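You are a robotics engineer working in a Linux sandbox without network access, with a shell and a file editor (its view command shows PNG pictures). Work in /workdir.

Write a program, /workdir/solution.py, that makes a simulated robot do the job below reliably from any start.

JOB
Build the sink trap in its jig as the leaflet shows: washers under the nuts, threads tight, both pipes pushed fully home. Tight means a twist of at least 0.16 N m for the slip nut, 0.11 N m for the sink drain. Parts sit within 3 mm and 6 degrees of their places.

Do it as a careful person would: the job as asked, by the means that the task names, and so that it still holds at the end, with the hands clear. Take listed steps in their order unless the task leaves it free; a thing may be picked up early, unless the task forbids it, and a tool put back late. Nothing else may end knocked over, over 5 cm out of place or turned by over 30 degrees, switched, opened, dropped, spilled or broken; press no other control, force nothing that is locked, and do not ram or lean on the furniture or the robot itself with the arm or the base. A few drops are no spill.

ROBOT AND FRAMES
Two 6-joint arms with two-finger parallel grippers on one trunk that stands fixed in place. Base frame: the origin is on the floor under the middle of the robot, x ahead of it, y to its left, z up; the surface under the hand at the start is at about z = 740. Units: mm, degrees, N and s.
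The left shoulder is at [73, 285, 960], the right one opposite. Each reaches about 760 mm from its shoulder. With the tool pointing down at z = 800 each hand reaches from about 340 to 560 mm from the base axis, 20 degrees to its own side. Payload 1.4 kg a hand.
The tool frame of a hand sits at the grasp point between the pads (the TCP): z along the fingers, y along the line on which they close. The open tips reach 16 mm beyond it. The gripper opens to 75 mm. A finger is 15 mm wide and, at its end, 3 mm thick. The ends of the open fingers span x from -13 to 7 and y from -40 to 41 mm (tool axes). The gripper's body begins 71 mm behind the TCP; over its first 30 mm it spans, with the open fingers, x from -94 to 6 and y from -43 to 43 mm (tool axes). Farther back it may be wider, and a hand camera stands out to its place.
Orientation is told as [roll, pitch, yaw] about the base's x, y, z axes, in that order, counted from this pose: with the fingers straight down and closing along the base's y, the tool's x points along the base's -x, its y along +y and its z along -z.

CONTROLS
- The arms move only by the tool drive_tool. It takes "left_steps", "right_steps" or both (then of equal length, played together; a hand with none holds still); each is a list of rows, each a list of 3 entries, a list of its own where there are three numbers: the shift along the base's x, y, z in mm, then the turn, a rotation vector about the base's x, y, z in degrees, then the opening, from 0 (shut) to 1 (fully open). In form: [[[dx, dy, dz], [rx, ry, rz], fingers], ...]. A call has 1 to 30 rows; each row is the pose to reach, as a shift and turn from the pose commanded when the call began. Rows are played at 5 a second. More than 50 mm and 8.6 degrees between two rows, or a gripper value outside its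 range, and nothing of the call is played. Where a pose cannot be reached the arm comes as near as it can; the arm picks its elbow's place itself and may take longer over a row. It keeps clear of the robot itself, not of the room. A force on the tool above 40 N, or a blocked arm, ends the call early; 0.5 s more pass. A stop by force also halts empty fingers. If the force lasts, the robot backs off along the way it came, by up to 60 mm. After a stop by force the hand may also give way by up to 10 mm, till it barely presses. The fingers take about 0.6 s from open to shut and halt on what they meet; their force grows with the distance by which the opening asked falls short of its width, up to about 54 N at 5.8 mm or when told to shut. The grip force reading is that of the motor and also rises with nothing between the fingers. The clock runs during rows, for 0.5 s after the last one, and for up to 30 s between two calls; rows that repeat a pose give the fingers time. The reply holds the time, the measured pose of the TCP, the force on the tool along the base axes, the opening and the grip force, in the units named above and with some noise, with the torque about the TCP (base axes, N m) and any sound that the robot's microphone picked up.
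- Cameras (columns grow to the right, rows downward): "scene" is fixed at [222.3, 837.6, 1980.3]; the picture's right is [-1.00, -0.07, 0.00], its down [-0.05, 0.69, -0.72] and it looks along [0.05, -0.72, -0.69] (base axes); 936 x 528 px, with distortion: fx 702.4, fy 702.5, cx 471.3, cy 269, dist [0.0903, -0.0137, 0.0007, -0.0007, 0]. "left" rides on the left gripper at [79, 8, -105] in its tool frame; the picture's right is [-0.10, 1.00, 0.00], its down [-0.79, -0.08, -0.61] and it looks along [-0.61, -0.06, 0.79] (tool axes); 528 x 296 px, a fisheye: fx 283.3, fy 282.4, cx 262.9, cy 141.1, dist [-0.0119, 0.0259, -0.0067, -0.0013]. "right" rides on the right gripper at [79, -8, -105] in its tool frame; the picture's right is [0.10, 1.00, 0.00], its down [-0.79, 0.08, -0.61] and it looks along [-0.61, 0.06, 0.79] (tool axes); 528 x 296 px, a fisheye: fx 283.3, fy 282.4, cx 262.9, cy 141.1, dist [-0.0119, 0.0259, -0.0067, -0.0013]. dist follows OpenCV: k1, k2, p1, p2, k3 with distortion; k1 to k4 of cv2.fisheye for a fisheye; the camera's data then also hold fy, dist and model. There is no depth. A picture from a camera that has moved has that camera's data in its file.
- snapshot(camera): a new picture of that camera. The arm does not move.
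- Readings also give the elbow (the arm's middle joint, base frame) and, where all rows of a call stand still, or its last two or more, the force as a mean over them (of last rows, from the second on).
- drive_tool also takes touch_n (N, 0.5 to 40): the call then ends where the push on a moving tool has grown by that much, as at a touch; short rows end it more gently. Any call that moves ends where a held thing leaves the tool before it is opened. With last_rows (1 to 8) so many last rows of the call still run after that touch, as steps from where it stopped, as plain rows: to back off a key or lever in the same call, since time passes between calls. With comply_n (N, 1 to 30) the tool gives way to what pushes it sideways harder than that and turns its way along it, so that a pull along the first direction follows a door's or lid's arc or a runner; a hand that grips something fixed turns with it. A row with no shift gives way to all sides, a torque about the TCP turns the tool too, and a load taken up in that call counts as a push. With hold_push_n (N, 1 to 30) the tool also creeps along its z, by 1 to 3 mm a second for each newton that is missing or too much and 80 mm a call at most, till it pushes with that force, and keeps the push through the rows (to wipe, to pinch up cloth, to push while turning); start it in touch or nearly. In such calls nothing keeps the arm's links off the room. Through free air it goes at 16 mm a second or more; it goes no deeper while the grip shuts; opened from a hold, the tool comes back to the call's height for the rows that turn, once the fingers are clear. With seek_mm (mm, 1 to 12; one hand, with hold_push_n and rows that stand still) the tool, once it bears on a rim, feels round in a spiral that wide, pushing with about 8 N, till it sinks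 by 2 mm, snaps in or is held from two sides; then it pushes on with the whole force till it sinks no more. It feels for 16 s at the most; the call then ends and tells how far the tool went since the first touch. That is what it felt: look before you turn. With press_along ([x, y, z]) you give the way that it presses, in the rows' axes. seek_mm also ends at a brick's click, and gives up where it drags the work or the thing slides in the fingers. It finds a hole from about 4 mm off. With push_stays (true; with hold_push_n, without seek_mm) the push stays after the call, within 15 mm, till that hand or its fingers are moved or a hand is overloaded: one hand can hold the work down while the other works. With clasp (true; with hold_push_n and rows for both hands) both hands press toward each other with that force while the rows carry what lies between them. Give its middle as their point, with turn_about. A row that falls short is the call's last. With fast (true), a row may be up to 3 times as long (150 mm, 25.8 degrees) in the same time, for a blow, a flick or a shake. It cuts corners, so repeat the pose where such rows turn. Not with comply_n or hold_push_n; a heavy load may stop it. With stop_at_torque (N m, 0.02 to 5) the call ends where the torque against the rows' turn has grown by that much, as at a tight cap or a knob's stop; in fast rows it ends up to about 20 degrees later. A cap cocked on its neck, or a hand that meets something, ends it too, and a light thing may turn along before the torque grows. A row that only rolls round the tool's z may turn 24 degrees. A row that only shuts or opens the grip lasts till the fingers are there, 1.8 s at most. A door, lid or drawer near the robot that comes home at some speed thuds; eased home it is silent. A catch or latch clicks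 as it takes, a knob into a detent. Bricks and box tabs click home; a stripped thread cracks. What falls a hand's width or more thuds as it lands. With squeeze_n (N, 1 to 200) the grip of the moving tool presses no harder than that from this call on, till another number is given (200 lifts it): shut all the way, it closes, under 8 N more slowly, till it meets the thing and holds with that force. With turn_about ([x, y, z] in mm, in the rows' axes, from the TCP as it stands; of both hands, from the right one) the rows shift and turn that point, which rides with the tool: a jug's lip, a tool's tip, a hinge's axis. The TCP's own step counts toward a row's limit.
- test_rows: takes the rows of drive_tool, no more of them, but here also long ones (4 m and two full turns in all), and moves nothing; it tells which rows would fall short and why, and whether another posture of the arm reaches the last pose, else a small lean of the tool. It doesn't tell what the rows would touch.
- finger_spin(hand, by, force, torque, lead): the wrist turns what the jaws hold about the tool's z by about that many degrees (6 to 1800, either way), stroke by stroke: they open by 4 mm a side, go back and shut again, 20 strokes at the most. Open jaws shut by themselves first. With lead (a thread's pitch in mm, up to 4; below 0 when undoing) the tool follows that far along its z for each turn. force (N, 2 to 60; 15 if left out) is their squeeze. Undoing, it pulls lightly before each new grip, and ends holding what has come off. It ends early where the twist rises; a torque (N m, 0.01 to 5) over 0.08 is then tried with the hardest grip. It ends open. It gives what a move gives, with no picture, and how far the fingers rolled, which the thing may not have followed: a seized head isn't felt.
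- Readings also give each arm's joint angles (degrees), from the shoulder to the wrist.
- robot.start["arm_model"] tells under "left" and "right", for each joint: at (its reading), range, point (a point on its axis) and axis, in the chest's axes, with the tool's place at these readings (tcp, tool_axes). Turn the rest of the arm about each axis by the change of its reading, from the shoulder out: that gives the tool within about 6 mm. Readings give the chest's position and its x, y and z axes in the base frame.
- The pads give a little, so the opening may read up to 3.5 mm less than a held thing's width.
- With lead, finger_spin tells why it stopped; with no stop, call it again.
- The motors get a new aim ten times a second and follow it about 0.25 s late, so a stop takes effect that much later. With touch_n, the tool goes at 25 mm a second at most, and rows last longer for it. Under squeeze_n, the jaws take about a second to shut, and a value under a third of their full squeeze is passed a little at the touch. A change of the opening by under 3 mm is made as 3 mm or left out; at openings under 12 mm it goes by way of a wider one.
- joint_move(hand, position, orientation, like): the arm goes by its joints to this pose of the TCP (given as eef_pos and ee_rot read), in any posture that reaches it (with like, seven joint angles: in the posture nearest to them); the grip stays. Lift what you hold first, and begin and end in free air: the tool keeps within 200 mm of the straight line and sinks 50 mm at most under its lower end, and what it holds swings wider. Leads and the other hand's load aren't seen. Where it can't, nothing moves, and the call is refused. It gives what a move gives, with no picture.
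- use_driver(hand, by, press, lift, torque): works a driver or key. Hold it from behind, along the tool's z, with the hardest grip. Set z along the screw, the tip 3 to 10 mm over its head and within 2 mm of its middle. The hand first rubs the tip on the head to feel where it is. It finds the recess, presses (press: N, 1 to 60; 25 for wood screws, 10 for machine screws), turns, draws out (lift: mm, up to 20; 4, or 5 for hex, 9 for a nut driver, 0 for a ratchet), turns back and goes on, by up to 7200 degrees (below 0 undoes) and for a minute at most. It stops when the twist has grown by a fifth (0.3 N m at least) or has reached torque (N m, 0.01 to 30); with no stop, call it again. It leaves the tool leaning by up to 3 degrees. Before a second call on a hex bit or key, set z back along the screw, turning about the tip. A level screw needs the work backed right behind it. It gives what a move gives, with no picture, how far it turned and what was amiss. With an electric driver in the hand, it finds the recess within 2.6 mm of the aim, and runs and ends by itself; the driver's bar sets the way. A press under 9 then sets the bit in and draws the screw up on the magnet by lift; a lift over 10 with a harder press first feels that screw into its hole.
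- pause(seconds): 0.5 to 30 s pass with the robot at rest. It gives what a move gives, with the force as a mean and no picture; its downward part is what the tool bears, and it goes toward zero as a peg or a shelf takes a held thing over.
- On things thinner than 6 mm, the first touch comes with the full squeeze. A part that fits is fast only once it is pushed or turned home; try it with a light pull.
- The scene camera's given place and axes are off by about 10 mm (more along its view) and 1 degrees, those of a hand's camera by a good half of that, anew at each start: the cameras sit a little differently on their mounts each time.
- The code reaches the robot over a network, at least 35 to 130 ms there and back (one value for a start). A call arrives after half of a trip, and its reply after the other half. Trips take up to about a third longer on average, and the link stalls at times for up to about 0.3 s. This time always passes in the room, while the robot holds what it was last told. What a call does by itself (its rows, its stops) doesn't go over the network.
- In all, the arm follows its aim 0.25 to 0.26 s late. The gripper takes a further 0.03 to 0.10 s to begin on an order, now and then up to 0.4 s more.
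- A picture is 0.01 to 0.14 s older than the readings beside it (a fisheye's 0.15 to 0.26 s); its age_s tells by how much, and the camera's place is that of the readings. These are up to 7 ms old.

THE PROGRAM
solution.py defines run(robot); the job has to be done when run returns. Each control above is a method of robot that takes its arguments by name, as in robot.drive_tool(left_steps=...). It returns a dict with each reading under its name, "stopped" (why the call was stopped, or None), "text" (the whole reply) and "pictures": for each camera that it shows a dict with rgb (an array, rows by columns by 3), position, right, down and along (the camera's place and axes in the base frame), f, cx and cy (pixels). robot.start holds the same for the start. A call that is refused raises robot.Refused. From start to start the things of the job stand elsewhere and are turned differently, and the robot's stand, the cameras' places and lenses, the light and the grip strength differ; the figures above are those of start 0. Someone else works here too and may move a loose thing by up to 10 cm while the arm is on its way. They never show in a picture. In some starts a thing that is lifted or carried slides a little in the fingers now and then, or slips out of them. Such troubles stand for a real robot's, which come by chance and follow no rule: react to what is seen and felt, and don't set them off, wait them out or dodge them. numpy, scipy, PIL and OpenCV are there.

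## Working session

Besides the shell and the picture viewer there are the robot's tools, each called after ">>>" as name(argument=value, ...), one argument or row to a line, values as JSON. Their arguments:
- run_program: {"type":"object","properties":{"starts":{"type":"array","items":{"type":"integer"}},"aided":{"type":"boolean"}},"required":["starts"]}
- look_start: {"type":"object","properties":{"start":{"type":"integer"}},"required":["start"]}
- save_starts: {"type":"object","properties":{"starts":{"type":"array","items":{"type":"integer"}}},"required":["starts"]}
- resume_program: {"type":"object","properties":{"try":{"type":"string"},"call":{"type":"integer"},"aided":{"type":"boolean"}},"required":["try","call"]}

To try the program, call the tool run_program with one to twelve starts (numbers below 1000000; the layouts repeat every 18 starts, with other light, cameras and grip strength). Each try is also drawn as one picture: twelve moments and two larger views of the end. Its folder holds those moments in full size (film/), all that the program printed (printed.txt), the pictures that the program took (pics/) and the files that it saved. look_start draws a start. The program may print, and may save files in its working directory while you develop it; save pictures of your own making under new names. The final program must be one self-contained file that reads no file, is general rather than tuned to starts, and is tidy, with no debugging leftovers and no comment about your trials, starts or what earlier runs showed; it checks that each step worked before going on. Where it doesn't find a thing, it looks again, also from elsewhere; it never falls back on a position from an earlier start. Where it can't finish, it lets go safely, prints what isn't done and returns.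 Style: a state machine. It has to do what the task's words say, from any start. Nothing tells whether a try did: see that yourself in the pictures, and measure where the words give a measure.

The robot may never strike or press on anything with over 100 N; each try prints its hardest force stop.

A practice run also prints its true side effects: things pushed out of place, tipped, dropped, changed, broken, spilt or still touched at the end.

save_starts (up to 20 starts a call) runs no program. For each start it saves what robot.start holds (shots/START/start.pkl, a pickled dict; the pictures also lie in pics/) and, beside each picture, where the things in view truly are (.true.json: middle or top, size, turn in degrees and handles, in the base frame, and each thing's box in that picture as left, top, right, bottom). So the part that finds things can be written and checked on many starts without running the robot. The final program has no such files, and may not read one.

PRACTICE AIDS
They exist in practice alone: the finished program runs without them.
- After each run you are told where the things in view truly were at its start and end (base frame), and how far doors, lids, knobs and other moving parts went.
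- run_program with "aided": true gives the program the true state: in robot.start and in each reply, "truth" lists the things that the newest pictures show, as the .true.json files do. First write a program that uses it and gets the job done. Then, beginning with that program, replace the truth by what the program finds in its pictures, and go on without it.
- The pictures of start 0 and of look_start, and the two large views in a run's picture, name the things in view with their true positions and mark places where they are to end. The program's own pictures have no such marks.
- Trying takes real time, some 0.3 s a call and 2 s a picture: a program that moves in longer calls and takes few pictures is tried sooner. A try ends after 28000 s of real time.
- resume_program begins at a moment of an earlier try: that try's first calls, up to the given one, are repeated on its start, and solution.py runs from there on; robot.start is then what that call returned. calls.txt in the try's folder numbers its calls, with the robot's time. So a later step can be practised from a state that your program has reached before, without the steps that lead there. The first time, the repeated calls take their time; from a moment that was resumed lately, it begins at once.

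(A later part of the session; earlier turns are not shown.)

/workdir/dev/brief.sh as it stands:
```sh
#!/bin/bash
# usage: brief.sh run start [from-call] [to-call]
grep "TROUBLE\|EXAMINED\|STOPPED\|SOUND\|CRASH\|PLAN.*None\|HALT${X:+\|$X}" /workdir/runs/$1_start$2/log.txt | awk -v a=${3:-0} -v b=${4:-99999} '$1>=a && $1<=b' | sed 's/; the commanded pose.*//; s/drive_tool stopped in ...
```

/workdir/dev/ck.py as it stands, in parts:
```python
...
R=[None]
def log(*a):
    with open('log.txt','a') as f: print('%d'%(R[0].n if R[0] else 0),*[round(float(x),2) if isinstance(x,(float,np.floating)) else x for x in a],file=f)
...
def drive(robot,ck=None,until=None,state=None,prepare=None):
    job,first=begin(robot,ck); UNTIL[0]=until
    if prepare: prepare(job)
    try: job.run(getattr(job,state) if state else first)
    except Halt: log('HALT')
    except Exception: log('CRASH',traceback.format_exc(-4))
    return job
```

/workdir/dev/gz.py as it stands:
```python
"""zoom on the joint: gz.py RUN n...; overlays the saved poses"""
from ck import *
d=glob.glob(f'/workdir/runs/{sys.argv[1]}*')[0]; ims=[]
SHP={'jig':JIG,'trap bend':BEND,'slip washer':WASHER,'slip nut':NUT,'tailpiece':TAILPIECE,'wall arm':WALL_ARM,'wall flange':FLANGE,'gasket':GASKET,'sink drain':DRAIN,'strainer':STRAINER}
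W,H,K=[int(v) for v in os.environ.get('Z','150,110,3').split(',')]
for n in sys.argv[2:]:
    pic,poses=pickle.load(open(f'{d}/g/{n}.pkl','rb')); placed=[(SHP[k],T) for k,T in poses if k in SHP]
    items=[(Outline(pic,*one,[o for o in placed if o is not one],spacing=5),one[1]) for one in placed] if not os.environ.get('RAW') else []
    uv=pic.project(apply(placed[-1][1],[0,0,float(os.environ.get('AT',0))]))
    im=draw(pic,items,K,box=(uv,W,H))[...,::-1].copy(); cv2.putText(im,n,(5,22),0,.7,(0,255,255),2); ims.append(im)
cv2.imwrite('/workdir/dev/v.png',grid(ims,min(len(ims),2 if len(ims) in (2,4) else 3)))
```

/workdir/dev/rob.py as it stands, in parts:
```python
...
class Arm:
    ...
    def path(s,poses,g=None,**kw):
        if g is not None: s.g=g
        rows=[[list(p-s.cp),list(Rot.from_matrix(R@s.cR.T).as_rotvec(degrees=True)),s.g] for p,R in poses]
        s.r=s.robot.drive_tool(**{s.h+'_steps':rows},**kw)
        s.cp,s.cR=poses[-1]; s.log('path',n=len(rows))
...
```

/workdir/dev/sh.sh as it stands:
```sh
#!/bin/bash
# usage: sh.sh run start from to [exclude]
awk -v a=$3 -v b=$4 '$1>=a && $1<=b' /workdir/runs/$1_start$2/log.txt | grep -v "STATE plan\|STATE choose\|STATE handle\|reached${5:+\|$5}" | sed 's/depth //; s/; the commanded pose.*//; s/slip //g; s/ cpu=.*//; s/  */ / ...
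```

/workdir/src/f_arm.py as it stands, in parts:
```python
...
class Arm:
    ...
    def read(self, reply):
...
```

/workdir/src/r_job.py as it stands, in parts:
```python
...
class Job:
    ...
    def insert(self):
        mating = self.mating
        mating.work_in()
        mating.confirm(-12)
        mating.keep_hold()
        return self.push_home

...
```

```bash
cd /workdir; cat > solution.py <<'E'
import sys; sys.path.insert(0,'/workdir/dev')
from ck import *
def run(robot): drive(robot,until=lambda j,s:s=='choose')
E
cat > dev/states.py <<'E'
import sys,glob,re
for d in sorted(glob.glob(f'/workdir/runs/{sys.argv[1]}_start*'),key=lambda d:int(d.split('start')[1])):
    L=open(d+'/log.txt').read().splitlines(); S=[l for l in L if ' STATE ' in l]
    T=[re.sub(r'^(\d+) TROUBLE (the )?',r'\1:',l)[:60] for l in L if 'TROUBLE' in l or 'CRASH' in l or 'HALT' in l]
    print(d.split('start')[1],'L%d'%(int(d.split('start')[1])%18),S[-1].split('STATE')[1],'snaps',sum('SOUND' in l and 'snap' in l for l in L),'thuds',sum('SOUND' in l and 'thud' in l for l in L),'|','; '.join(T))
E
```

```text
(no output)
```

>>> run_program(
  starts=[89,107],
  aided=true,
)

```text
start 89: the program ran to its end; ended at 303 s after 125 calls; force stops 0; side effects: none; picture: runs/069_start89/film.png
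truly, at the start (base frame, mm): trap bend middle [573.0, -357.0, 760.0], turned -98.0 degrees; slip washer middle [267.0, -548.0, 767.0], turned -138.0 degrees; slip washer middle [215.0, -594.0, 767.0], turned -138.0 degrees; wall flange middle [677.0, -135.0, 748.0], turned -152.0 degrees; tailpiece gasket middle [163.0, -641.0, 767.0], turned -138.0 degrees; drain strainer middle [98.0, -529.0, 757.0], turned 170.0 degrees; slip nut middle [711.0, -230.0, 750.0], turned 153.0 degrees; slip nut middle [669.0, 9.0, 750.0], turned 152.0 degrees; chrome tailpiece middle [394.0, -599.0, 756.0], turned -37.0 degrees; wall arm middle [165.0, -841.0, 756.0], turned -61.0 degrees; sink drain middle [474.0, -12.0, 759.0], turned -29.0 degrees; peg board middle [234.0, -624.0, 757.0], turned -138.0 degrees
truly, at the end (base frame, mm): trap bend middle [573.0, -357.0, 760.0], turned -98.0 degrees; slip washer middle [267.0, -548.0, 767.0], turned -138.0 degrees; slip washer middle [215.0, -594.0, 767.0], turned -138.0 degrees; wall flange middle [677.0, -135.0, 748.0], turned -152.0 degrees; tailpiece gasket middle [163.0, -641.0, 767.0], turned -138.0 degrees; drain strainer middle [98.0, -529.0, 757.0], turned 170.0 degrees; slip nut middle [711.0, -230.0, 750.0], turned 153.0 degrees; slip nut middle [669.0, 9.0, 750.0], turned 152.0 degrees; chrome tailpiece middle [394.0, -599.0, 756.0], turned -37.0 degrees; wall arm middle [165.0, -841.0, 756.0], turned -61.0 degrees; sink drain middle [474.0, -12.0, 759.0], turned -29.0 degrees; peg board middle [234.0, -624.0, 757.0], turned -138.0 degrees; trap leaflet middle [528.0, -711.0, 873.0], turned -139.0 degrees

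start 107: the program ran to its end; ended at 279 s after 122 calls; force stops 0; side effects: none; picture: runs/069_start107/film.png
truly, at the start (base frame, mm): trap bend middle [573.0, -357.0, 760.0], turned -98.0 degrees; slip washer middle [267.0, -548.0, 767.0], turned -138.0 degrees; slip washer middle [215.0, -594.0, 767.0], turned -138.0 degrees; wall flange middle [677.0, -135.0, 748.0], turned -152.0 degrees; tailpiece gasket middle [163.0, -641.0, 767.0], turned -138.0 degrees; drain strainer middle [98.0, -529.0, 757.0], turned 170.0 degrees; slip nut middle [711.0, -230.0, 750.0], turned 153.0 degrees; slip nut middle [669.0, 9.0, 750.0], turned 152.0 degrees; chrome tailpiece middle [394.0, -599.0, 756.0], turned -37.0 degrees; wall arm middle [165.0, -841.0, 756.0], turned -61.0 degrees; sink drain middle [474.0, -12.0, 759.0], turned -29.0 degrees; peg board middle [235.0, -624.0, 757.0], turned -138.0 degrees
truly, at the end (base frame, mm): trap bend middle [573.0, -357.0, 760.0], turned -98.0 degrees; slip washer middle [267.0, -548.0, 767.0], turned -138.0 degrees; slip washer middle [215.0, -594.0, 767.0], turned -138.0 degrees; wall flange middle [677.0, -135.0, 748.0], turned -152.0 degrees; tailpiece gasket middle [163.0, -641.0, 767.0], turned -138.0 degrees; slip nut middle [711.0, -230.0, 750.0], turned 153.0 degrees; slip nut middle [669.0, 9.0, 750.0], turned 152.0 degrees; chrome tailpiece middle [394.0, -599.0, 756.0], turned -37.0 degrees; wall arm middle [165.0, -841.0, 756.0], turned -61.0 degrees; sink drain middle [474.0, -12.0, 759.0], turned -29.0 degrees; peg board middle [235.0, -624.0, 757.0], turned -138.0 degrees; trap leaflet middle [528.0, -711.0, 873.0], turned -139.0 degrees
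```

```bash
cd /workdir; for s in 89 107; do echo == $s; grep -v "path\|#" runs/069_start$s/log.txt | cut -c1-330; ls runs/069_start$s | tr '\n' ' '; done
```

```text
== 89
0 STATE survey  t=0 cpu=1
71 STATE take_stock  t=169 cpu=11
125 STOCK board:218,-622,747/0 bend:551,-354,760/86 washe:198,-593,766/0 washe:250,-546,766/0 nut:652,11,750/0 nut:695,-231,750/0 tailp:377,-599,755/89 arm:144,-846,755/90 flang:665,-133,748/0 gaske:146,-640,766/0 drain:461,-11,759/0 strai:80,-529,756/0
125 STATE foresee  t=303 cpu=37
125 IN THE WAY []
125 STATE choose  t=303 cpu=39
125 HALT
calls.txt ck_0_survey.pkl ck_125_choose.pkl ck_125_foresee.pkl ck_71_take_stock.pkl film film.png lag.txt log.txt pics printed.txt solution.py == 107
0 STATE survey  t=0 cpu=1
71 STATE take_stock  t=162 cpu=11
122 STOCK board:216,-621,747/0 bend:550,-354,760/86 washe:196,-592,766/0 washe:248,-545,766/0 nut:696,-231,750/0 nut:656,9,750/0 tailp:377,-599,755/90 arm:145,-846,755/90 flang:671,-132,748/0 gaske:144,-639,766/0 drain:463,-9,759/0 strai:81,-529,756/0
122 STATE foresee  t=279 cpu=39
122 IN THE WAY []
122 STATE choose  t=279 cpu=42
122 HALT
calls.txt ck_0_survey.pkl ck_122_choose.pkl ck_122_foresee.pkl ck_71_take_stock.pkl film film.png lag.txt log.txt pics printed.txt solution.py 
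```

```bash
cd /workdir; cat > solution.py <<'E'
import sys; sys.path.insert(0,'/workdir/dev')
from ck import *
def run(robot): drive(robot,until=lambda j,s:R[0].last.get('time',0)>4600)
E
tar czf /workdir/src_070.tgz src dev/ck.py dev/core.py
```

```text
(no output)
```

>>> run_program(
  starts=[65,89,91,92,93,95,96,97,98,101,103,107],
  aided=true,
)

```text
start 65: the program ran to its end; ended at 3187 s after 1796 calls; force stops 0; side effects: none; picture: runs/070_start65/film.png
truly, at the start (base frame, mm): trap bend middle [531.0, 85.0, 760.0], turned -101.0 degrees; slip washer middle [371.0, -303.0, 767.0], turned -91.0 degrees; slip washer middle [369.0, -373.0, 767.0], turned -91.0 degrees; wall flange middle [409.0, 251.0, 748.0], turned -153.0 degrees; tailpiece gasket middle [368.0, -443.0, 767.0], turned -91.0 degrees; drain strainer middle [448.0, -424.0, 771.0], turned -55.0 degrees; slip nut middle [347.0, 16.0, 750.0], turned -165.0 degrees; slip nut middle [710.0, 82.0, 750.0], turned 173.0 degrees; chrome tailpiece middle [482.0, -127.0, 768.0], turned -39.0 degrees; wall arm middle [504.0, -594.0, 756.0], turned 13.0 degrees; sink drain middle [541.0, 382.0, 759.0], turned 150.0 degrees; peg board middle [404.0, -379.0, 757.0], turned -91.0 degrees
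truly, at the end (base frame, mm): trap bend middle [510.0, -125.0, 817.0], turned -90.0 degrees; wall flange middle [507.0, -286.0, 906.0], turned 179.0 degrees; drain strainer middle [507.0, -87.0, 971.0], turned -16.0 degrees; slip nut middle [509.0, -166.0, 861.0], turned -14.0 degrees; slip nut middle [509.0, -86.0, 882.0], turned -96.0 degrees; chrome tailpiece middle [508.0, -86.0, 897.0], turned -160.0 degrees; wall arm middle [508.0, -236.0, 878.0], turned -90.0 degrees; sink drain middle [507.0, -87.0, 947.0], turned 106.0 degrees; peg board middle [404.0, -379.0, 757.0], turned -91.0 degrees
The trap is built.

start 89: the program ran to its end; ended at 2072 s after 947 calls; force stops 0; side effects: none; picture: runs/070_start89/film.png
truly, at the start (base frame, mm): trap bend middle [573.0, -357.0, 760.0], turned -98.0 degrees; slip washer middle [267.0, -548.0, 767.0], turned -138.0 degrees; slip washer middle [215.0, -594.0, 767.0], turned -138.0 degrees; wall flange middle [677.0, -135.0, 748.0], turned -152.0 degrees; tailpiece gasket middle [163.0, -641.0, 767.0], turned -138.0 degrees; drain strainer middle [98.0, -529.0, 757.0], turned 170.0 degrees; slip nut middle [711.0, -230.0, 750.0], turned 153.0 degrees; slip nut middle [669.0, 9.0, 750.0], turned 152.0 degrees; chrome tailpiece middle [394.0, -599.0, 756.0], turned -37.0 degrees; wall arm middle [165.0, -841.0, 756.0], turned -61.0 degrees; sink drain middle [474.0, -12.0, 759.0], turned -29.0 degrees; peg board middle [234.0, -624.0, 757.0], turned -138.0 degrees
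truly, at the end (base frame, mm): trap bend middle [378.0, -414.0, 817.0], turned -135.0 degrees; slip washer middle [411.0, -383.0, 880.0], turned -117.0 degrees; slip washer middle [1056.0, -218.0, 746.0], turned -134.0 degrees; wall flange middle [677.0, -135.0, 748.0], turned -152.0 degrees; tailpiece gasket middle [163.0, -641.0, 767.0], turned -138.0 degrees; drain strainer middle [98.0, -529.0, 757.0], turned 170.0 degrees; slip nut middle [519.0, -127.0, 750.0], turned 166.0 degrees; slip nut middle [410.0, -383.0, 878.0], turned -114.0 degrees; chrome tailpiece middle [394.0, -599.0, 756.0], turned -37.0 degrees; wall arm middle [165.0, -841.0, 756.0], turned -61.0 degrees; sink drain middle [474.0, -12.0, 759.0], turned -29.0 degrees; peg board middle [234.0, -624.0, 757.0], turned -138.0 degrees; trap leaflet middle [528.0, -711.0, 873.0], turned -139.0 degrees
Gave up: the right arm was stopped on its way.
Not done: slip washer, slip nut, tailpiece, wall arm, wall flange, gasket, sink drain, strainer.

start 91: the program ran to its end; ended at 2813 s after 1571 calls; force stops 0; side effects: none; picture: runs/070_start91/film.png
truly, at the start (base frame, mm): trap bend middle [517.0, 174.0, 760.0], turned -90.0 degrees; slip washer middle [471.0, -193.0, 767.0], turned -85.0 degrees; slip washer middle [476.0, -263.0, 767.0], turned -85.0 degrees; wall flange middle [489.0, 330.0, 748.0], turned -113.0 degrees; tailpiece gasket middle [482.0, -333.0, 767.0], turned -85.0 degrees; drain strainer middle [394.0, -252.0, 757.0], turned 10.0 degrees; slip nut middle [295.0, 123.0, 750.0], turned -59.0 degrees; slip nut middle [644.0, 113.0, 750.0], turned 88.0 degrees; chrome tailpiece middle [661.0, -154.0, 756.0], turned -165.0 degrees; wall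 arm middle [592.0, -501.0, 756.0], turned -23.0 degrees; sink drain middle [331.0, 347.0, 759.0], turned -101.0 degrees; peg board middle [512.0, -265.0, 757.0], turned -85.0 degrees
truly, at the end (base frame, mm): trap bend middle [510.0, -25.0, 817.0], turned -90.0 degrees; wall flange middle [507.0, -187.0, 907.0], turned -179.0 degrees; drain strainer middle [506.0, 14.0, 971.0], turned 30.0 degrees; slip nut middle [509.0, -66.0, 861.0], turned 105.0 degrees; slip nut middle [508.0, 14.0, 881.0], turned -20.0 degrees; chrome tailpiece middle [508.0, 14.0, 897.0], turned 145.0 degrees; wall arm middle [508.0, -135.0, 879.0], turned -90.0 degrees; sink drain middle [507.0, 13.0, 947.0], turned 167.0 degrees; peg board middle [512.0, -265.0, 757.0], turned -85.0 degrees
The trap is built.

start 92: the program ran to its end; ended at 2392 s after 1390 calls; force stops 0; side effects: none; picture: runs/070_start92/film.png
truly, at the start (base frame, mm): trap bend middle [585.0, 273.0, 760.0], turned -93.0 degrees; slip washer middle [383.0, -86.0, 767.0], turned -103.0 degrees; slip washer middle [367.0, -154.0, 767.0], turned -103.0 degrees; wall flange middle [596.0, 476.0, 748.0], turned -172.0 degrees; tailpiece gasket middle [351.0, -222.0, 767.0], turned -103.0 degrees; drain strainer middle [622.0, 54.0, 757.0], turned 138.0 degrees; slip nut middle [485.0, 388.0, 750.0], turned -85.0 degrees; slip nut middle [417.0, 575.0, 750.0], turned -92.0 degrees; chrome tailpiece middle [421.0, -256.0, 770.0], turned 168.0 degrees; wall arm middle [493.0, -395.0, 756.0], turned -5.0 degrees; sink drain middle [724.0, 393.0, 759.0], turned 127.0 degrees; peg board middle [400.0, -167.0, 757.0], turned -103.0 degrees
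truly, at the end (base frame, mm): trap bend middle [510.0, 75.0, 817.0], turned -90.0 degrees; wall flange middle [511.0, -84.0, 909.0], turned -178.0 degrees; drain strainer middle [510.0, 117.0, 970.0], turned 175.0 degrees; slip nut middle [511.0, 35.0, 862.0], turned 91.0 degrees; slip nut middle [511.0, 115.0, 881.0], turned 29.0 degrees; chrome tailpiece middle [511.0, 115.0, 896.0], turned -119.0 degrees; wall arm middle [511.0, -34.0, 881.0], turned -90.0 degrees; sink drain middle [511.0, 116.0, 947.0], turned 87.0 degrees; peg board middle [400.0, -167.0, 757.0], turned -103.0 degrees
The trap is built.

start 93: the program ran to its end; ended at 2777 s after 1554 calls; force stops 0; side effects: none; picture: runs/070_start93/film.png
truly, at the start (base frame, mm): trap bend middle [462.0, 213.0, 760.0], turned -86.0 degrees; slip washer middle [400.0, -109.0, 767.0], turned -110.0 degrees; slip washer middle [375.0, -175.0, 767.0], turned -110.0 degrees; wall flange middle [515.0, 473.0, 748.0], turned 51.0 degrees; tailpiece gasket middle [351.0, -241.0, 767.0], turned -110.0 degrees; drain strainer middle [650.0, -163.0, 757.0], turned -48.0 degrees; slip nut middle [326.0, 272.0, 750.0], turned 149.0 degrees; slip nut middle [370.0, 443.0, 750.0], turned 153.0 degrees; chrome tailpiece middle [613.0, -283.0, 756.0], turned 68.0 degrees; wall arm middle [466.0, -449.0, 756.0], turned -23.0 degrees; sink drain middle [591.0, 356.0, 759.0], turned -114.0 degrees; peg board middle [406.0, -192.0, 757.0], turned -110.0 degrees
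truly, at the end (base frame, mm): trap bend middle [510.0, 25.0, 817.0], turned -90.0 degrees; wall flange middle [510.0, -134.0, 908.0], turned 0.0 degrees; drain strainer middle [511.0, 65.0, 970.0], turned -38.0 degrees; slip nut middle [511.0, -15.0, 861.0], turned -52.0 degrees; slip nut middle [511.0, 65.0, 881.0], turned -70.0 degrees; chrome tailpiece middle [511.0, 65.0, 896.0], turned 82.0 degrees; wall arm middle [510.0, -85.0, 880.0], turned -90.0 degrees; sink drain middle [511.0, 65.0, 947.0], turned -164.0 degrees; peg board middle [405.0, -191.0, 757.0], turned -111.0 degrees
The trap is built.

start 95: the program ran to its end; ended at 3621 s after 2255 calls; force stops 0; side effects: none; picture: runs/070_start95/film.png
truly, at the start (base frame, mm): trap bend middle [640.0, 215.0, 760.0], turned -91.0 degrees; slip washer middle [440.0, -155.0, 767.0], turned -93.0 degrees; slip washer middle [436.0, -225.0, 767.0], turned -93.0 degrees; wall flange middle [714.0, 398.0, 748.0], turned 102.0 degrees; tailpiece gasket middle [432.0, -295.0, 767.0], turned -93.0 degrees; drain strainer middle [512.0, 24.0, 769.0], turned -24.0 degrees; slip nut middle [503.0, 489.0, 750.0], turned -14.0 degrees; slip nut middle [513.0, 372.0, 750.0], turned 176.0 degrees; chrome tailpiece middle [539.0, -493.0, 756.0], turned 175.0 degrees; wall arm middle [584.0, -411.0, 756.0], turned 0.0 degrees; sink drain middle [391.0, 289.0, 759.0], turned 141.0 degrees; peg board middle [471.0, -232.0, 757.0], turned -93.0 degrees
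truly, at the end (base frame, mm): trap bend middle [560.0, 25.0, 817.0], turned -90.0 degrees; wall flange middle [561.0, -136.0, 907.0], turned 0.0 degrees; drain strainer middle [560.0, 64.0, 971.0], turned -14.0 degrees; slip nut middle [560.0, -16.0, 861.0], turned 140.0 degrees; slip nut middle [560.0, 64.0, 881.0], turned -35.0 degrees; chrome tailpiece middle [560.0, 64.0, 897.0], turned 158.0 degrees; wall arm middle [561.0, -85.0, 879.0], turned -90.0 degrees; sink drain middle [560.0, 64.0, 947.0], turned 110.0 degrees; peg board middle [470.0, -232.0, 757.0], turned -93.0 degrees
The trap is built.

start 96: the program ran to its end; ended at 2738 s after 1595 calls; force stops 0; side effects: none; picture: runs/070_start96/film.png
truly, at the start (base frame, mm): trap bend middle [535.0, 215.0, 760.0], turned -101.0 degrees; slip washer middle [456.0, -204.0, 767.0], turned -84.0 degrees; slip washer middle [463.0, -273.0, 767.0], turned -84.0 degrees; wall flange middle [687.0, 375.0, 748.0], turned 91.0 degrees; tailpiece gasket middle [470.0, -343.0, 767.0], turned -84.0 degrees; drain strainer middle [428.0, -112.0, 757.0], turned -35.0 degrees; slip nut middle [403.0, 147.0, 750.0], turned 138.0 degrees; slip nut middle [692.0, 245.0, 750.0], turned -176.0 degrees; chrome tailpiece middle [647.0, -283.0, 756.0], turned 30.0 degrees; wall arm middle [608.0, -491.0, 756.0], turned -21.0 degrees; sink drain middle [536.0, 346.0, 759.0], turned -26.0 degrees; peg board middle [498.0, -275.0, 757.0], turned -84.0 degrees
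truly, at the end (base frame, mm): trap bend middle [510.0, -25.0, 817.0], turned -90.0 degrees; wall flange middle [509.0, -185.0, 906.0], turned -161.0 degrees; drain strainer middle [511.0, 13.0, 971.0], turned -20.0 degrees; slip nut middle [510.0, -66.0, 861.0], turned -65.0 degrees; slip nut middle [510.0, 14.0, 882.0], turned -21.0 degrees; chrome tailpiece middle [510.0, 14.0, 897.0], turned -138.0 degrees; wall arm middle [509.0, -136.0, 878.0], turned -91.0 degrees; sink drain middle [510.0, 13.0, 947.0], turned -75.0 degrees; peg board middle [498.0, -275.0, 757.0], turned -84.0 degrees
The trap is built.

start 97: the program ran to its end; ended at 2960 s after 1726 calls; force stops 1, the hardest at 40 N; side effects: none; picture: runs/070_start97/film.png
truly, at the start (base frame, mm): trap bend middle [442.0, 244.0, 760.0], turned -107.0 degrees; slip washer middle [464.0, -101.0, 767.0], turned -91.0 degrees; slip washer middle [463.0, -171.0, 767.0], turned -91.0 degrees; wall flange middle [434.0, 539.0, 748.0], turned 73.0 degrees; tailpiece gasket middle [462.0, -241.0, 767.0], turned -91.0 degrees; drain strainer middle [585.0, -36.0, 762.0], turned 41.0 degrees; slip nut middle [418.0, 102.0, 750.0], turned 33.0 degrees; slip nut middle [612.0, 270.0, 750.0], turned 45.0 degrees; chrome tailpiece middle [658.0, -102.0, 756.0], turned 16.0 degrees; wall arm middle [552.0, -378.0, 756.0], turned -7.0 degrees; sink drain middle [703.0, 486.0, 759.0], turned 118.0 degrees; peg board middle [498.0, -177.0, 757.0], turned -91.0 degrees
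truly, at the end (base frame, mm): trap bend middle [510.0, 75.0, 817.0], turned -90.0 degrees; wall flange middle [518.0, -88.0, 903.0], turned 1.0 degrees; drain strainer middle [514.0, 111.0, 972.0], turned 41.0 degrees; slip nut middle [512.0, 33.0, 860.0], turned -169.0 degrees; slip nut middle [512.0, 113.0, 882.0], turned -149.0 degrees; chrome tailpiece middle [512.0, 112.0, 898.0], turned -149.0 degrees; wall arm middle [515.0, -36.0, 876.0], turned -88.0 degrees; sink drain middle [514.0, 111.0, 948.0], turned 65.0 degrees; peg board middle [497.0, -177.0, 757.0], turned -91.0 degrees
The trap is built.

start 98: the program ran to its end; ended at 2849 s after 1660 calls; force stops 0; side effects: none; picture: runs/070_start98/film.png
truly, at the start (base frame, mm): trap bend middle [551.0, 113.0, 760.0], turned -89.0 degrees; slip washer middle [383.0, -226.0, 767.0], turned -62.0 degrees; slip washer middle [416.0, -287.0, 767.0], turned -62.0 degrees; wall flange middle [676.0, 403.0, 748.0], turned 130.0 degrees; tailpiece gasket middle [449.0, -349.0, 767.0], turned -62.0 degrees; drain strainer middle [490.0, -220.0, 771.0], turned 7.0 degrees; slip nut middle [307.0, 158.0, 750.0], turned 122.0 degrees; slip nut middle [519.0, 295.0, 750.0], turned -47.0 degrees; chrome tailpiece middle [394.0, -447.0, 756.0], turned 101.0 degrees; wall arm middle [724.0, -448.0, 756.0], turned -30.0 degrees; sink drain middle [706.0, 239.0, 759.0], turned -55.0 degrees; peg board middle [449.0, -275.0, 757.0], turned -62.0 degrees
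truly, at the end (base frame, mm): trap bend middle [560.0, -75.0, 817.0], turned -90.0 degrees; wall flange middle [560.0, -237.0, 906.0], turned -178.0 degrees; drain strainer middle [557.0, -37.0, 971.0], turned 16.0 degrees; slip nut middle [559.0, -116.0, 861.0], turned -84.0 degrees; slip nut middle [559.0, -36.0, 882.0], turned 114.0 degrees; chrome tailpiece middle [558.0, -36.0, 897.0], turned 138.0 degrees; wall arm middle [560.0, -186.0, 878.0], turned -89.0 degrees; sink drain middle [557.0, -37.0, 947.0], turned -79.0 degrees; peg board middle [449.0, -275.0, 757.0], turned -62.0 degrees
The trap is built.

start 101: the program ran to its end; ended at 2986 s after 1621 calls; force stops 0; side effects: none; picture: runs/070_start101/film.png
truly, at the start (base frame, mm): trap bend middle [531.0, 85.0, 760.0], turned -101.0 degrees; slip washer middle [371.0, -303.0, 767.0], turned -91.0 degrees; slip washer middle [369.0, -373.0, 767.0], turned -91.0 degrees; wall flange middle [409.0, 251.0, 748.0], turned -153.0 degrees; tailpiece gasket middle [368.0, -443.0, 767.0], turned -91.0 degrees; drain strainer middle [448.0, -424.0, 771.0], turned -55.0 degrees; slip nut middle [347.0, 16.0, 750.0], turned -165.0 degrees; slip nut middle [710.0, 82.0, 750.0], turned 173.0 degrees; chrome tailpiece middle [482.0, -127.0, 768.0], turned -39.0 degrees; wall arm middle [504.0, -594.0, 756.0], turned 13.0 degrees; sink drain middle [541.0, 382.0, 759.0], turned 150.0 degrees; peg board middle [404.0, -379.0, 757.0], turned -91.0 degrees
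truly, at the end (base frame, mm): trap bend middle [510.0, -125.0, 817.0], turned -90.0 degrees; wall flange middle [508.0, -287.0, 905.0], turned 180.0 degrees; drain strainer middle [507.0, -89.0, 971.0], turned -19.0 degrees; slip nut middle [509.0, -166.0, 860.0], turned -4.0 degrees; slip nut middle [509.0, -87.0, 882.0], turned -29.0 degrees; chrome tailpiece middle [509.0, -87.0, 897.0], turned 80.0 degrees; wall arm middle [509.0, -236.0, 878.0], turned -90.0 degrees; sink drain middle [508.0, -88.0, 948.0], turned 99.0 degrees; peg board middle [404.0, -379.0, 757.0], turned -91.0 degrees
The trap is built.

start 103: the program ran to its end; ended at 3170 s after 1653 calls; force stops 0; side effects: none; picture: runs/070_start103/film.png
truly, at the start (base frame, mm): trap bend middle [512.0, 82.0, 760.0], turned -93.0 degrees; slip washer middle [454.0, -304.0, 767.0], turned -90.0 degrees; slip washer middle [454.0, -374.0, 767.0], turned -90.0 degrees; wall flange middle [512.0, 356.0, 748.0], turned 155.0 degrees; tailpiece gasket middle [454.0, -444.0, 767.0], turned -90.0 degrees; drain strainer middle [482.0, -647.0, 757.0], turned -77.0 degrees; slip nut middle [268.0, -73.0, 750.0], turned 115.0 degrees; slip nut middle [430.0, 218.0, 750.0], turned 165.0 degrees; chrome tailpiece middle [397.0, -526.0, 756.0], turned -65.0 degrees; wall arm middle [536.0, -561.0, 756.0], turned 0.0 degrees; sink drain middle [640.0, 29.0, 759.0], turned -119.0 degrees; peg board middle [489.0, -379.0, 757.0], turned -90.0 degrees
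truly, at the end (base frame, mm): trap bend middle [510.0, -125.0, 817.0], turned -90.0 degrees; wall flange middle [509.0, -285.0, 907.0], turned 0.0 degrees; tailpiece gasket middle [509.0, -87.0, 937.0], turned -54.0 degrees; drain strainer middle [508.0, -88.0, 971.0], turned -14.0 degrees; slip nut middle [510.0, -166.0, 861.0], turned -102.0 degrees; slip nut middle [509.0, -86.0, 882.0], turned -27.0 degrees; chrome tailpiece middle [509.0, -86.0, 897.0], turned 100.0 degrees; wall arm middle [510.0, -235.0, 879.0], turned -90.0 degrees; sink drain middle [509.0, -87.0, 947.0], turned 48.0 degrees; peg board middle [489.0, -379.0, 757.0], turned -90.0 degrees
The trap is built.

start 107: the program ran to its end; ended at 2674 s after 1456 calls; force stops 2, the hardest at 40 N; side effects: none; picture: runs/070_start107/film.png
truly, at the start (base frame, mm): trap bend middle [573.0, -357.0, 760.0], turned -98.0 degrees; slip washer middle [267.0, -548.0, 767.0], turned -138.0 degrees; slip washer middle [215.0, -594.0, 767.0], turned -138.0 degrees; wall flange middle [677.0, -135.0, 748.0], turned -152.0 degrees; tailpiece gasket middle [163.0, -641.0, 767.0], turned -138.0 degrees; drain strainer middle [98.0, -529.0, 757.0], turned 170.0 degrees; slip nut middle [711.0, -230.0, 750.0], turned 153.0 degrees; slip nut middle [669.0, 9.0, 750.0], turned 152.0 degrees; chrome tailpiece middle [394.0, -599.0, 756.0], turned -37.0 degrees; wall arm middle [165.0, -841.0, 756.0], turned -61.0 degrees; sink drain middle [474.0, -12.0, 759.0], turned -29.0 degrees; peg board middle [235.0, -624.0, 757.0], turned -138.0 degrees
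truly, at the end (base frame, mm): trap bend middle [378.0, -414.0, 817.0], turned -135.0 degrees; wall flange middle [263.0, -528.0, 907.0], turned 135.0 degrees; drain strainer middle [403.0, -385.0, 971.0], turned 175.0 degrees; slip nut middle [405.0, -385.0, 881.0], turned -53.0 degrees; slip nut middle [349.0, -442.0, 861.0], turned -68.0 degrees; chrome tailpiece middle [405.0, -385.0, 897.0], turned 130.0 degrees; wall arm middle [300.0, -491.0, 879.0], turned -134.0 degrees; sink drain middle [404.0, -385.0, 947.0], turned -98.0 degrees; peg board middle [235.0, -624.0, 757.0], turned -138.0 degrees; trap leaflet middle [528.0, -711.0, 873.0], turned -139.0 degrees
The trap is built.
```

```bash
cd /workdir/dev; python states.py 070; W=130 bash brief.sh 070 89
```

```text
65 L11  finish wall flange t=3180 cpu=449 snaps 2 thuds 1 | 844:tailpiece is not to be seen between the fingers; 854:tailpiece is not in the trap
89 L17  finish slip washer t=2064 cpu=191 snaps 0 thuds 0 | 482:slip washer has gone from under the slip nut; 508:slip washer is not in the trap; 563:right arm was stopped on its way; 664:slip washer was not found; 674:slip washer is not in the trap; 774:slip washer was not found; 784:slip washer is not in the trap; 880:slip washer was not found; 893:slip washer is not in the trap; 943:right arm was stopped on its way
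91 L1  finish wall flange t=2804 cpu=358 snaps 2 thuds 0 | 347:slip nut is not where it should be
92 L2  finish wall flange t=2382 cpu=282 snaps 2 thuds 0 | 
93 L3  finish wall flange t=2769 cpu=375 snaps 2 thuds 0 | 736:tailpiece is not to be seen between the fingers; 749:tailpiece is not in the trap
95 L5  finish wall flange t=3611 cpu=432 snaps 2 thuds 0 | 478:slip washer does not go in; 767:left arm cannot reach that far; 779:slip washer was held awkwardly
96 L6  finish wall flange t=2729 cpu=380 snaps 2 thuds 0 | 
97 L7  finish wall flange t=2951 cpu=419 snaps 2 thuds 0 | 136:right hand ran into something
98 L8  finish wall flange t=2841 cpu=366 snaps 2 thuds 0 | 
101 L11  finish wall flange t=2977 cpu=422 snaps 2 thuds 0 | 
103 L13  finish wall flange t=3163 cpu=428 snaps 2 thuds 1 | 1016:right arm was stopped on its way; 1284:hand was stopped while turning the sink drain
107 L17  finish wall flange t=2667 cpu=405 snaps 2 thuds 0 | 958:hand was stopped while lifting the gasket
221 EX trap bend -1.7 1.0 0.5 bend 379 -414 817 y-135 t0
264 EX washer 1.7 0.2 0.1 washer 409 -386 883 y-105 t2
313 EX washer 2.1 0.3 0.3 washer 352 -443 863 y-104 t2
457 EX nut -0.2 0.1 0.1 nut 410 -383 878 y-114 t4
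482 !! the washer has gone from under the nut
508 !! the washer is not in the trap
563 !! the right arm was stopped on its way
664 !! the washer was not found
674 !! the washer is not in the trap
774 !! the washer was not found
784 !! the washer is not in the trap
880 !! the washer was not found
893 !! the washer is not in the trap
943 !! the right arm was stopped on its way
```

```bash
cd /workdir/dev; W=170 bash sh.sh 070 89 264 510 "stroke\|still there\|advance" | head -90
```

```text
264 #gauge r jig 0.85/205 bend 0.78/186 washer 0.91/136 drift [ 0. 0. 0.1 0. -0.1 -0.1] washer [-0. -0.3 -0.1 0. 0.2 -0. ] bend [ 0.3 0.1 0. 0. -0. 0.2]
264 #watched 2 [ 0.2 0.1 -1.7 -0. 0.1 -0. ]
264 EXAMINED washer 1.7 0.2 0.1 bend [-0.1 -1.3 0.9 -1.7 -0.3 -0. ] washer 409 -386 883 y-105 t2
264 PLAN washer pick r z14 t0 j3=106 o22 | place r z14 t1 j3=98 o22
268 spotted washer 0.8 [-0.3 -1.4 2.8 -0.3 0.2 0.2]
270 #gauge r washer 0.93/187 drift [ 0. 0.1 0. -0. -0.1 0. ] washer [-0.8 0.5 0.1 -0.4 -0. 0. ]
272 #gauge r washer 0.95/200 drift [ 0. 0. 0. 0. -0. 0.] washer [-0.2 -0.1 0. -0.3 0. 0. ]
276 #gauge r washer 0.95/210 drift [-0. 0. -0. -0. 0. -0.] washer [ 0.4 0.9 0.1 -0. -0. 0. ]
277 closed 36.7 38 7.8
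279 #gauge r washer 0.78/181 drift [0. 0. 0. 0. 0. 0.] washer [-0. 0. 0.4 0.2 -0.5 0.1]
279 PLAN washer place r z14 t2 j3=96 o22
279 STATE bring washer t=604
282 #gauge r jig 0.93/445 bend 0.69/314 washer 0.96/127 washer 0.76/181 drift [-0.1 0. 0.1 -0.1 -0.2 -0.3] washer [ 0.3 -0. -0.6 0.2 1. -0. ] bend [ 0.2 -0.2 0.1 0.2 0.3 
282 look -17.1 side 0.8 tilt 1.2 F [ 0. -1. 2.] roll -0.0
282 STATE drop_in washer t=610
287 #gauge r jig 0.93/451 bend 0.70/306 washer 0.98/131 washer 0.80/181 drift [ 0. -0. 0. -0.2 -0.2 -0. ] washer [ 0.1 -0. -0.2 -0.2 0.5 -0. ] bend [ 0.1 0. 0.1 -0.1 -0.1
287 look -10.5 side 0.8 tilt 2.1 F [-1. -0. -0.] roll -0.1
296 #gauge r jig 0.94/463 bend 0.71/278 washer 0.99/126 washer 0.81/180 drift [-0. -0. 0. -0.1 0. 0. ] washer [-0. 0. -0.1 0. -0.3 0.1] bend [ 0.1 -0. 0.1 0. -0.1 0. ]
296 look -7.3 side 0.4 tilt 2.3 F [-2. 0. -0.] roll -0.1
302 #gauge r jig 0.94/487 bend 0.77/273 washer 0.97/119 washer 0.71/182 drift [-0. -0. 0. 0. -0. 0.] washer [ 0. 0. -0. 0.2 -0.2 -0. ] bend [ 0.1 0.1 0.1 -0.1 0. 0.2]
302 look 0.8 side 0.2 tilt 3.0 F [-1. -0. -0.] roll -0.1
306 #gauge r jig 0.96/439 bend 0.72/262 washer 0.95/81 washer 0.96/160 drift [-0. -0. 0.1 -0.2 -0. -0.1] washer [-0.4 -0.4 -1.1 -3.1 -1.4 -0. ] bend [-0.2 0. 0.1 -0.1 -0.
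308 #gauge r jig 0.93/409 bend 0.70/251 washer 0.93/86 washer 0.93/119 drift [-0. -0. 0.1 0. 0. 0. ] washer [ 0. 0. -0.2 -0.1 -0.2 -0. ] bend [ 0. 0.1 0.1 -0.1 -0.2 0. ]
308 released 0.93 [ 0.1 -0.2 -2.1 -0.5 -0.1 -0. ] washer 352 -443 863 y-104 t2
308 STATE examine washer t=640
310 #gauge r jig 0.90/506 bend 0.74/206 washer 0.00/0 washer 0.94/139 drift [-0.1 -0. 0.1 -0.1 -0.3 -0.2] washer [-0. 0.1 0.1 -0.4 -0.2 0. ] bend [ 0.2 0. 0. -0.1 -0.4 -0
310 #watched 1 [ 0. -0.1 -2. -0.9 -0.3 0. ]
313 #gauge r jig 0.91/233 bend 0.75/302 washer 0.97/154 washer 0.88/118 drift [-0.1 0. 0. 0.1 -0. 0. ] washer [-0.1 -0.2 -0.1 0.6 0.2 -0. ] bend [-0.4 0. 0.1 0.2 0.1 -0.2
313 #watched 2 [-0. -0.3 -2.1 -0.3 -0.2 0. ]
313 EXAMINED washer 2.1 0.3 0.3 bend [ 0.5 -1.4 1. -1.7 -0.6 -0.1] washer 352 -443 863 y-104 t2
313 PLAN nut pick l z15 t44 j3=47 o22 | put l z15 t45 j3=123 o22 | pick r z15 t7 j3=120 o22 | place r z15 t5 j3=96 o22
319 spotted nut 0.89 [-3.6 2.9 -5.9 0.3 -0.2 0.2]
321 #gauge l nut 0.93/203 drift [ 0. -0.1 -0. -0. -0. 0. ] nut [ 1.4 -0.6 -0.2 0.1 0. 0. ]
323 #gauge l nut 0.95/211 drift [-0. 0. -0. 0. -0. -0.] nut [ 0.8 -0.5 -0. -0. -0. 0. ]
329 #gauge l nut 0.92/219 drift [ 0. -0. -0. 0. -0. 0.] nut [ 0.8 0.1 -0. 0. 0.1 0. ]
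330 closed 50.6 51 57.5
332 #gauge l nut 0.92/187 drift [0. 0. 0. 0. 0. 0.] nut [-0.2 0.1 0.2 -0.6 -0.2 0.6]
332 PLAN nut put l z15 t45 j3=124 o22 | pick r z15 t7 j3=120 o22 | place r z15 t5 j3=96 o22
335 #gauge l nut 0.98/198 drift [0. 0. 0. 0. 0. 0.] nut [ 0.4 0. -0.1 0.3 -3.6 -0.3]
340 PLAN nut pick r z15 t7 j3=120 o22 | place r z15 t5 j3=96 o22
345 spotted nut 0.76 [ 2. -0.8 3.6 1.7 -1.4 -0. ]
347 #gauge r nut 0.83/257 drift [ 0. -0. -0. 0. -0. 0.] nut [ 0.9 -0.6 -0.2 0.3 0.2 0.1]
349 #gauge r nut 0.81/277 drift [-0. -0.1 -0. 0. 0. -0. ] nut [-0.1 0.4 -0.2 0.2 0. 0.1]
353 #gauge r nut 0.81/286 drift [ 0. -0. 0. 0. -0. 0.] nut [ 0.3 -0.1 -0. -0. 0. 0. ]
354 closed 50.2 51 56.9
356 #gauge r nut 0.88/248 drift [0. 0. 0. 0. 0. 0.] nut [ 0. -0.2 0. -0.2 0.3 0. ]
356 PLAN nut place r z16 t6 j3=96 o22
356 STATE bring nut t=726
359 #gauge r jig 0.90/134 bend 0.76/187 washer 0.42/48 washer 0.97/78 nut 0.85/248 drift [ 0. -0.1 0. 0.1 -0. -0. ] nut [ 0.3 -0.1 -0.6 0. 0.3 -0. ] bend [-0.1 0.1 0.1 0.
359 look -32.0 side 0.7 tilt 0.6 F [0. 1. 1.] roll -0.4
359 STATE set_on_thread nut t=733
368 #gauge r jig 0.89/150 bend 0.77/183 washer 0.53/45 washer 0.99/84 nut 0.85/248 drift [-0.1 -0. 0. -0.1 -0. -0. ] nut [-0. -0. 0. -0. 0.1 -0. ] bend [ 0. -0. 0. 0.1 -0
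368 look -24.2 side 0.3 tilt 1.6 F [ 0. 0. -1.] roll -0.5
377 #gauge r jig 0.88/162 bend 0.79/178 washer 0.58/52 washer 1.00/88 nut 0.84/249 drift [-0. -0. 0.1 -0. -0.1 -0. ] nut [ 0. -0. 0. -0. 0.1 -0. ] bend [-0. 0. 0.1 0. 0.1
377 look -20.6 side 0.1 tilt 2.3 F [-0. 0. -1.] roll -0.4
384 #gauge r jig 0.87/200 bend 0.74/164 washer 0.04/74 washer 0.25/114 nut 0.85/220 drift [-0. -0.1 0. -0. -0. -0. ] nut [ 0.6 0. -0.3 0. 0.9 -0. ] bend [-0. -0. -0. 0.2 
384 look -10.7 side 1.8 tilt 4.5 F [-1. -0. 0.] roll -1.2
384 rock 5
386 #gauge r jig 0.87/176 bend 0.84/165 washer 0.10/78 washer 0.00/123 nut 0.85/222 drift [ 0. -0. 0. -0. 0. -0.1] nut [-0. -0. -0. 0.1 -0.9 -0. ] bend [ 0.4 -0. -0. -0.1
386 look -7.3 side 1.1 tilt 1.3 F [1. 1. 5.] roll -2.1
391 #gauge r jig 0.89/171 bend 0.80/167 washer 0.15/79 washer 0.00/127 nut 0.84/222 drift [ 0. -0. -0. 0. -0.1 -0. ] nut [ 0.1 -0. -0.1 0. 0. -0. ] bend [ 0.2 -0. -0. 0. 
391 look -7.7 side 1.4 tilt 1.5 F [-1. 1. 5.] roll -2.5
392 STATE tighten nut t=770
392 grasp 32.65 right 13.24 51 150
396 #gauge r jig 0.90/208 bend 0.92/98 washer 0.34/73 washer 0.00/23 nut 0.80/258 drift [-0. 0. 0.1 -0. 0.2 0.3] nut [-0. 0. -1.2 0.2 -0. -0. ] bend [ 0.3 0.6 -0.1 -0.7 1
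406 #gauge r jig 0.92/228 bend 0.90/97 washer 0.29/75 washer 0.00/27 nut 0.84/258 drift [ 0. -0. -0. 0.1 0. -0.1] nut [ 0. 0.1 -0.7 0.1 0.1 -0. ] bend [ 0.4 0.1 -0.1 -0. 
415 #gauge r jig 0.89/216 bend 0.84/108 washer 0.35/74 washer 0.00/41 nut 0.81/253 drift [-0. -0. 0. 0. -0. 0.] nut [-0. 0. -1. -0. -0.1 -0. ] bend [ 0.3 0.1 -0.1 -0.1 -0
424 #gauge r jig 0.91/236 bend 0.91/110 washer 0.45/77 washer 0.00/52 nut 0.81/253 drift [ 0. 0. 0. -0.1 -0.1 -0.1] nut [-0.1 0.1 -1.2 -0. -0. -0. ] bend [ 0.3 0.2 -0. -0
433 #gauge r jig 0.91/235 bend 0.88/113 washer 0.51/74 washer 0.00/55 nut 0.86/249 drift [-0. -0. 0.1 -0.1 0. -0. ] nut [-0. 0.1 -1.4 0. -0. 0. ] bend [ 0.1 0.3 0.2 -0. -
442 #gauge r jig 0.90/227 bend 0.87/115 washer 0.60/70 washer 0.00/59 nut 0.87/252 drift [ 0. -0. 0. 0. -0. 0.1] nut [-0. 0.1 -0.9 -0.1 -0.1 -0. ] bend [ 0.3 0.3 0. -0.1 
451 #gauge r jig 0.92/240 bend 0.92/114 washer 0.98/53 washer 0.00/63 nut 0.83/251 drift [-0. 0. -0. -0. -0. -0.1] nut [-0. 0. -1.2 -0.1 -0.1 -0. ] bend [0.3 0.5 0.2 0.1 
457 #gauge r jig 0.94/172 bend 0.90/71 washer 0.88/42 washer 0.00/0 nut 0.83/207 drift [ 0. 0. 0.1 -0.1 -0.1 -0.1] nut [ 0.1 -0. 0.2 -0.1 -0. -0. ] bend [ 0.2 0.2 0.2 0.7
457 STATE examine nut t=924
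457 EXAMINED nut -0.2 0.1 0.1 bend [ 3.1 -0.1 1. -1.1 -2.1 0.9] nut 410 -383 878 y-114 t4
457 PLAN nut pick r z15 t44 j3=59 o22 | place r z15 t42 j3=138 o22
462 spotted nut 0.88 [-1.7 0.7 -2.7 0.3 -0.5 -0.1]
465 #gauge r nut 0.92/186 drift [ 0. -0. 0. 0. -0.1 0. ] nut [ 0.6 -1. -0. 0. -0. -0. ]
467 #gauge r nut 0.85/192 drift [ 0. -0. -0. 0. 0. 0.] nut [ 0.4 -0.2 -0. 0. -0.2 -0. ]
473 #gauge r nut 0.90/190 drift [-0. -0. -0. -0. 0. -0.] nut [ 0.2 0.4 -0. -0. 0. 0. ]
476 closed 49.9 51 56.8
478 #gauge r nut 0.88/165 drift [0. 0. 0. 0. 0. 0.] nut [ 0. -0. -0.1 0. 0. -0. ]
478 PLAN nut place r z16 t44 j3=139 o22
478 STATE bring nut t=950
482 #gauge r jig 0.88/136 bend 0.84/168 washer 0.00/0 washer 0.00/127 nut 0.96/26 nut 0.85/165 drift [ 0. 0.2 -0. -0.2 -0.3 -0. ] nut [ 0.1 -0.1 -0.1 0. 0. -0. ] bend [ 0
482 look -30.4 side 4.3 tilt 2.4 F [-0. -0. 1.] roll -4.4
482 TROUBLE the washer has gone from under the nut
482 STATE recover nut t=961
486 #gauge r nut 0.86/165 drift [0. 0. 0. 0. 0. 0.] nut [ 0. -0.1 0.1 -0. 0.2 0. ]
486 PLAN nut put r z16 t46 j3=121 o22
490 #gauge r nut 0.86/164 drift [0. 0. 0. 0. 0. 0.] nut [-0.1 -0. 0.1 0. -0.2 -0. ]
```

```bash
cd /workdir/dev; RAW=1 Z=300,220,1 python gz.py 070_start89 377 384 386; W=170 bash sh.sh 070 89 377 392 "gauge"; sed -n '376,388p' ../runs/070_start89/calls.txt | cut -c1-200
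```

```text
377 look -20.6 side 0.1 tilt 2.3 F [-0. 0. -1.] roll -0.4
378 advance 0 -19.9 side 0.2 tilt 2.4 F [-1. -0. 2.] roll -0.4
379 advance 0 -16.6 side 0.6 tilt 2.8 F [-1. 1. -0.] roll -0.4
380 advance 0 -14.3 side 0.3 tilt 3.1 F [ 1. -0. -1.] roll -0.4
381 advance 0 -13.3 side 0.1 tilt 3.2 F [-0. -0. -2.] roll -0.4
382 advance 0 -12.8 side 0.5 tilt 3.3 F [ 1. -0. 0.] roll -0.4
383 advance 0 -9.5 side 0.6 tilt 3.8 F [-1. -0. 0.] roll -0.4
384 look -10.7 side 1.8 tilt 4.5 F [-1. -0. 0.] roll -1.2
384 rock 5
386 look -7.3 side 1.1 tilt 1.3 F [1. 1. 5.] roll -2.1
387 advance 0 -7.5 side 1.1 tilt 1.4 F [-2. 1. 2.] roll -2.1
388 advance 0 -7.6 side 1.2 tilt 1.3 F [-0. 0. 1.] roll -2.1
389 advance 4 -7.4 side 1.1 tilt 1.4 F [-0. 2. 4.] roll -2.1
390 advance 4 -7.0 side 1.2 tilt 1.3 F [-1. 1. 5.] roll -2.1
391 look -7.7 side 1.4 tilt 1.5 F [-1. 1. 5.] roll -2.5
392 STATE tighten nut t=770
392 grasp 32.65 right 13.24 51 150
376 750.5 s drive_tool
377 750.6 s snapshot
378 751.9 s drive_tool
379 752.9 s drive_tool
380 753.9 s drive_tool
381 754.9 s drive_tool
382 756.0 s drive_tool
383 757.0 s drive_tool
384 757.1 s snapshot
385 764.0 s drive_tool
386 764.1 s snapshot
387 765.7 s drive_tool
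388 766.7 s drive_tool
```

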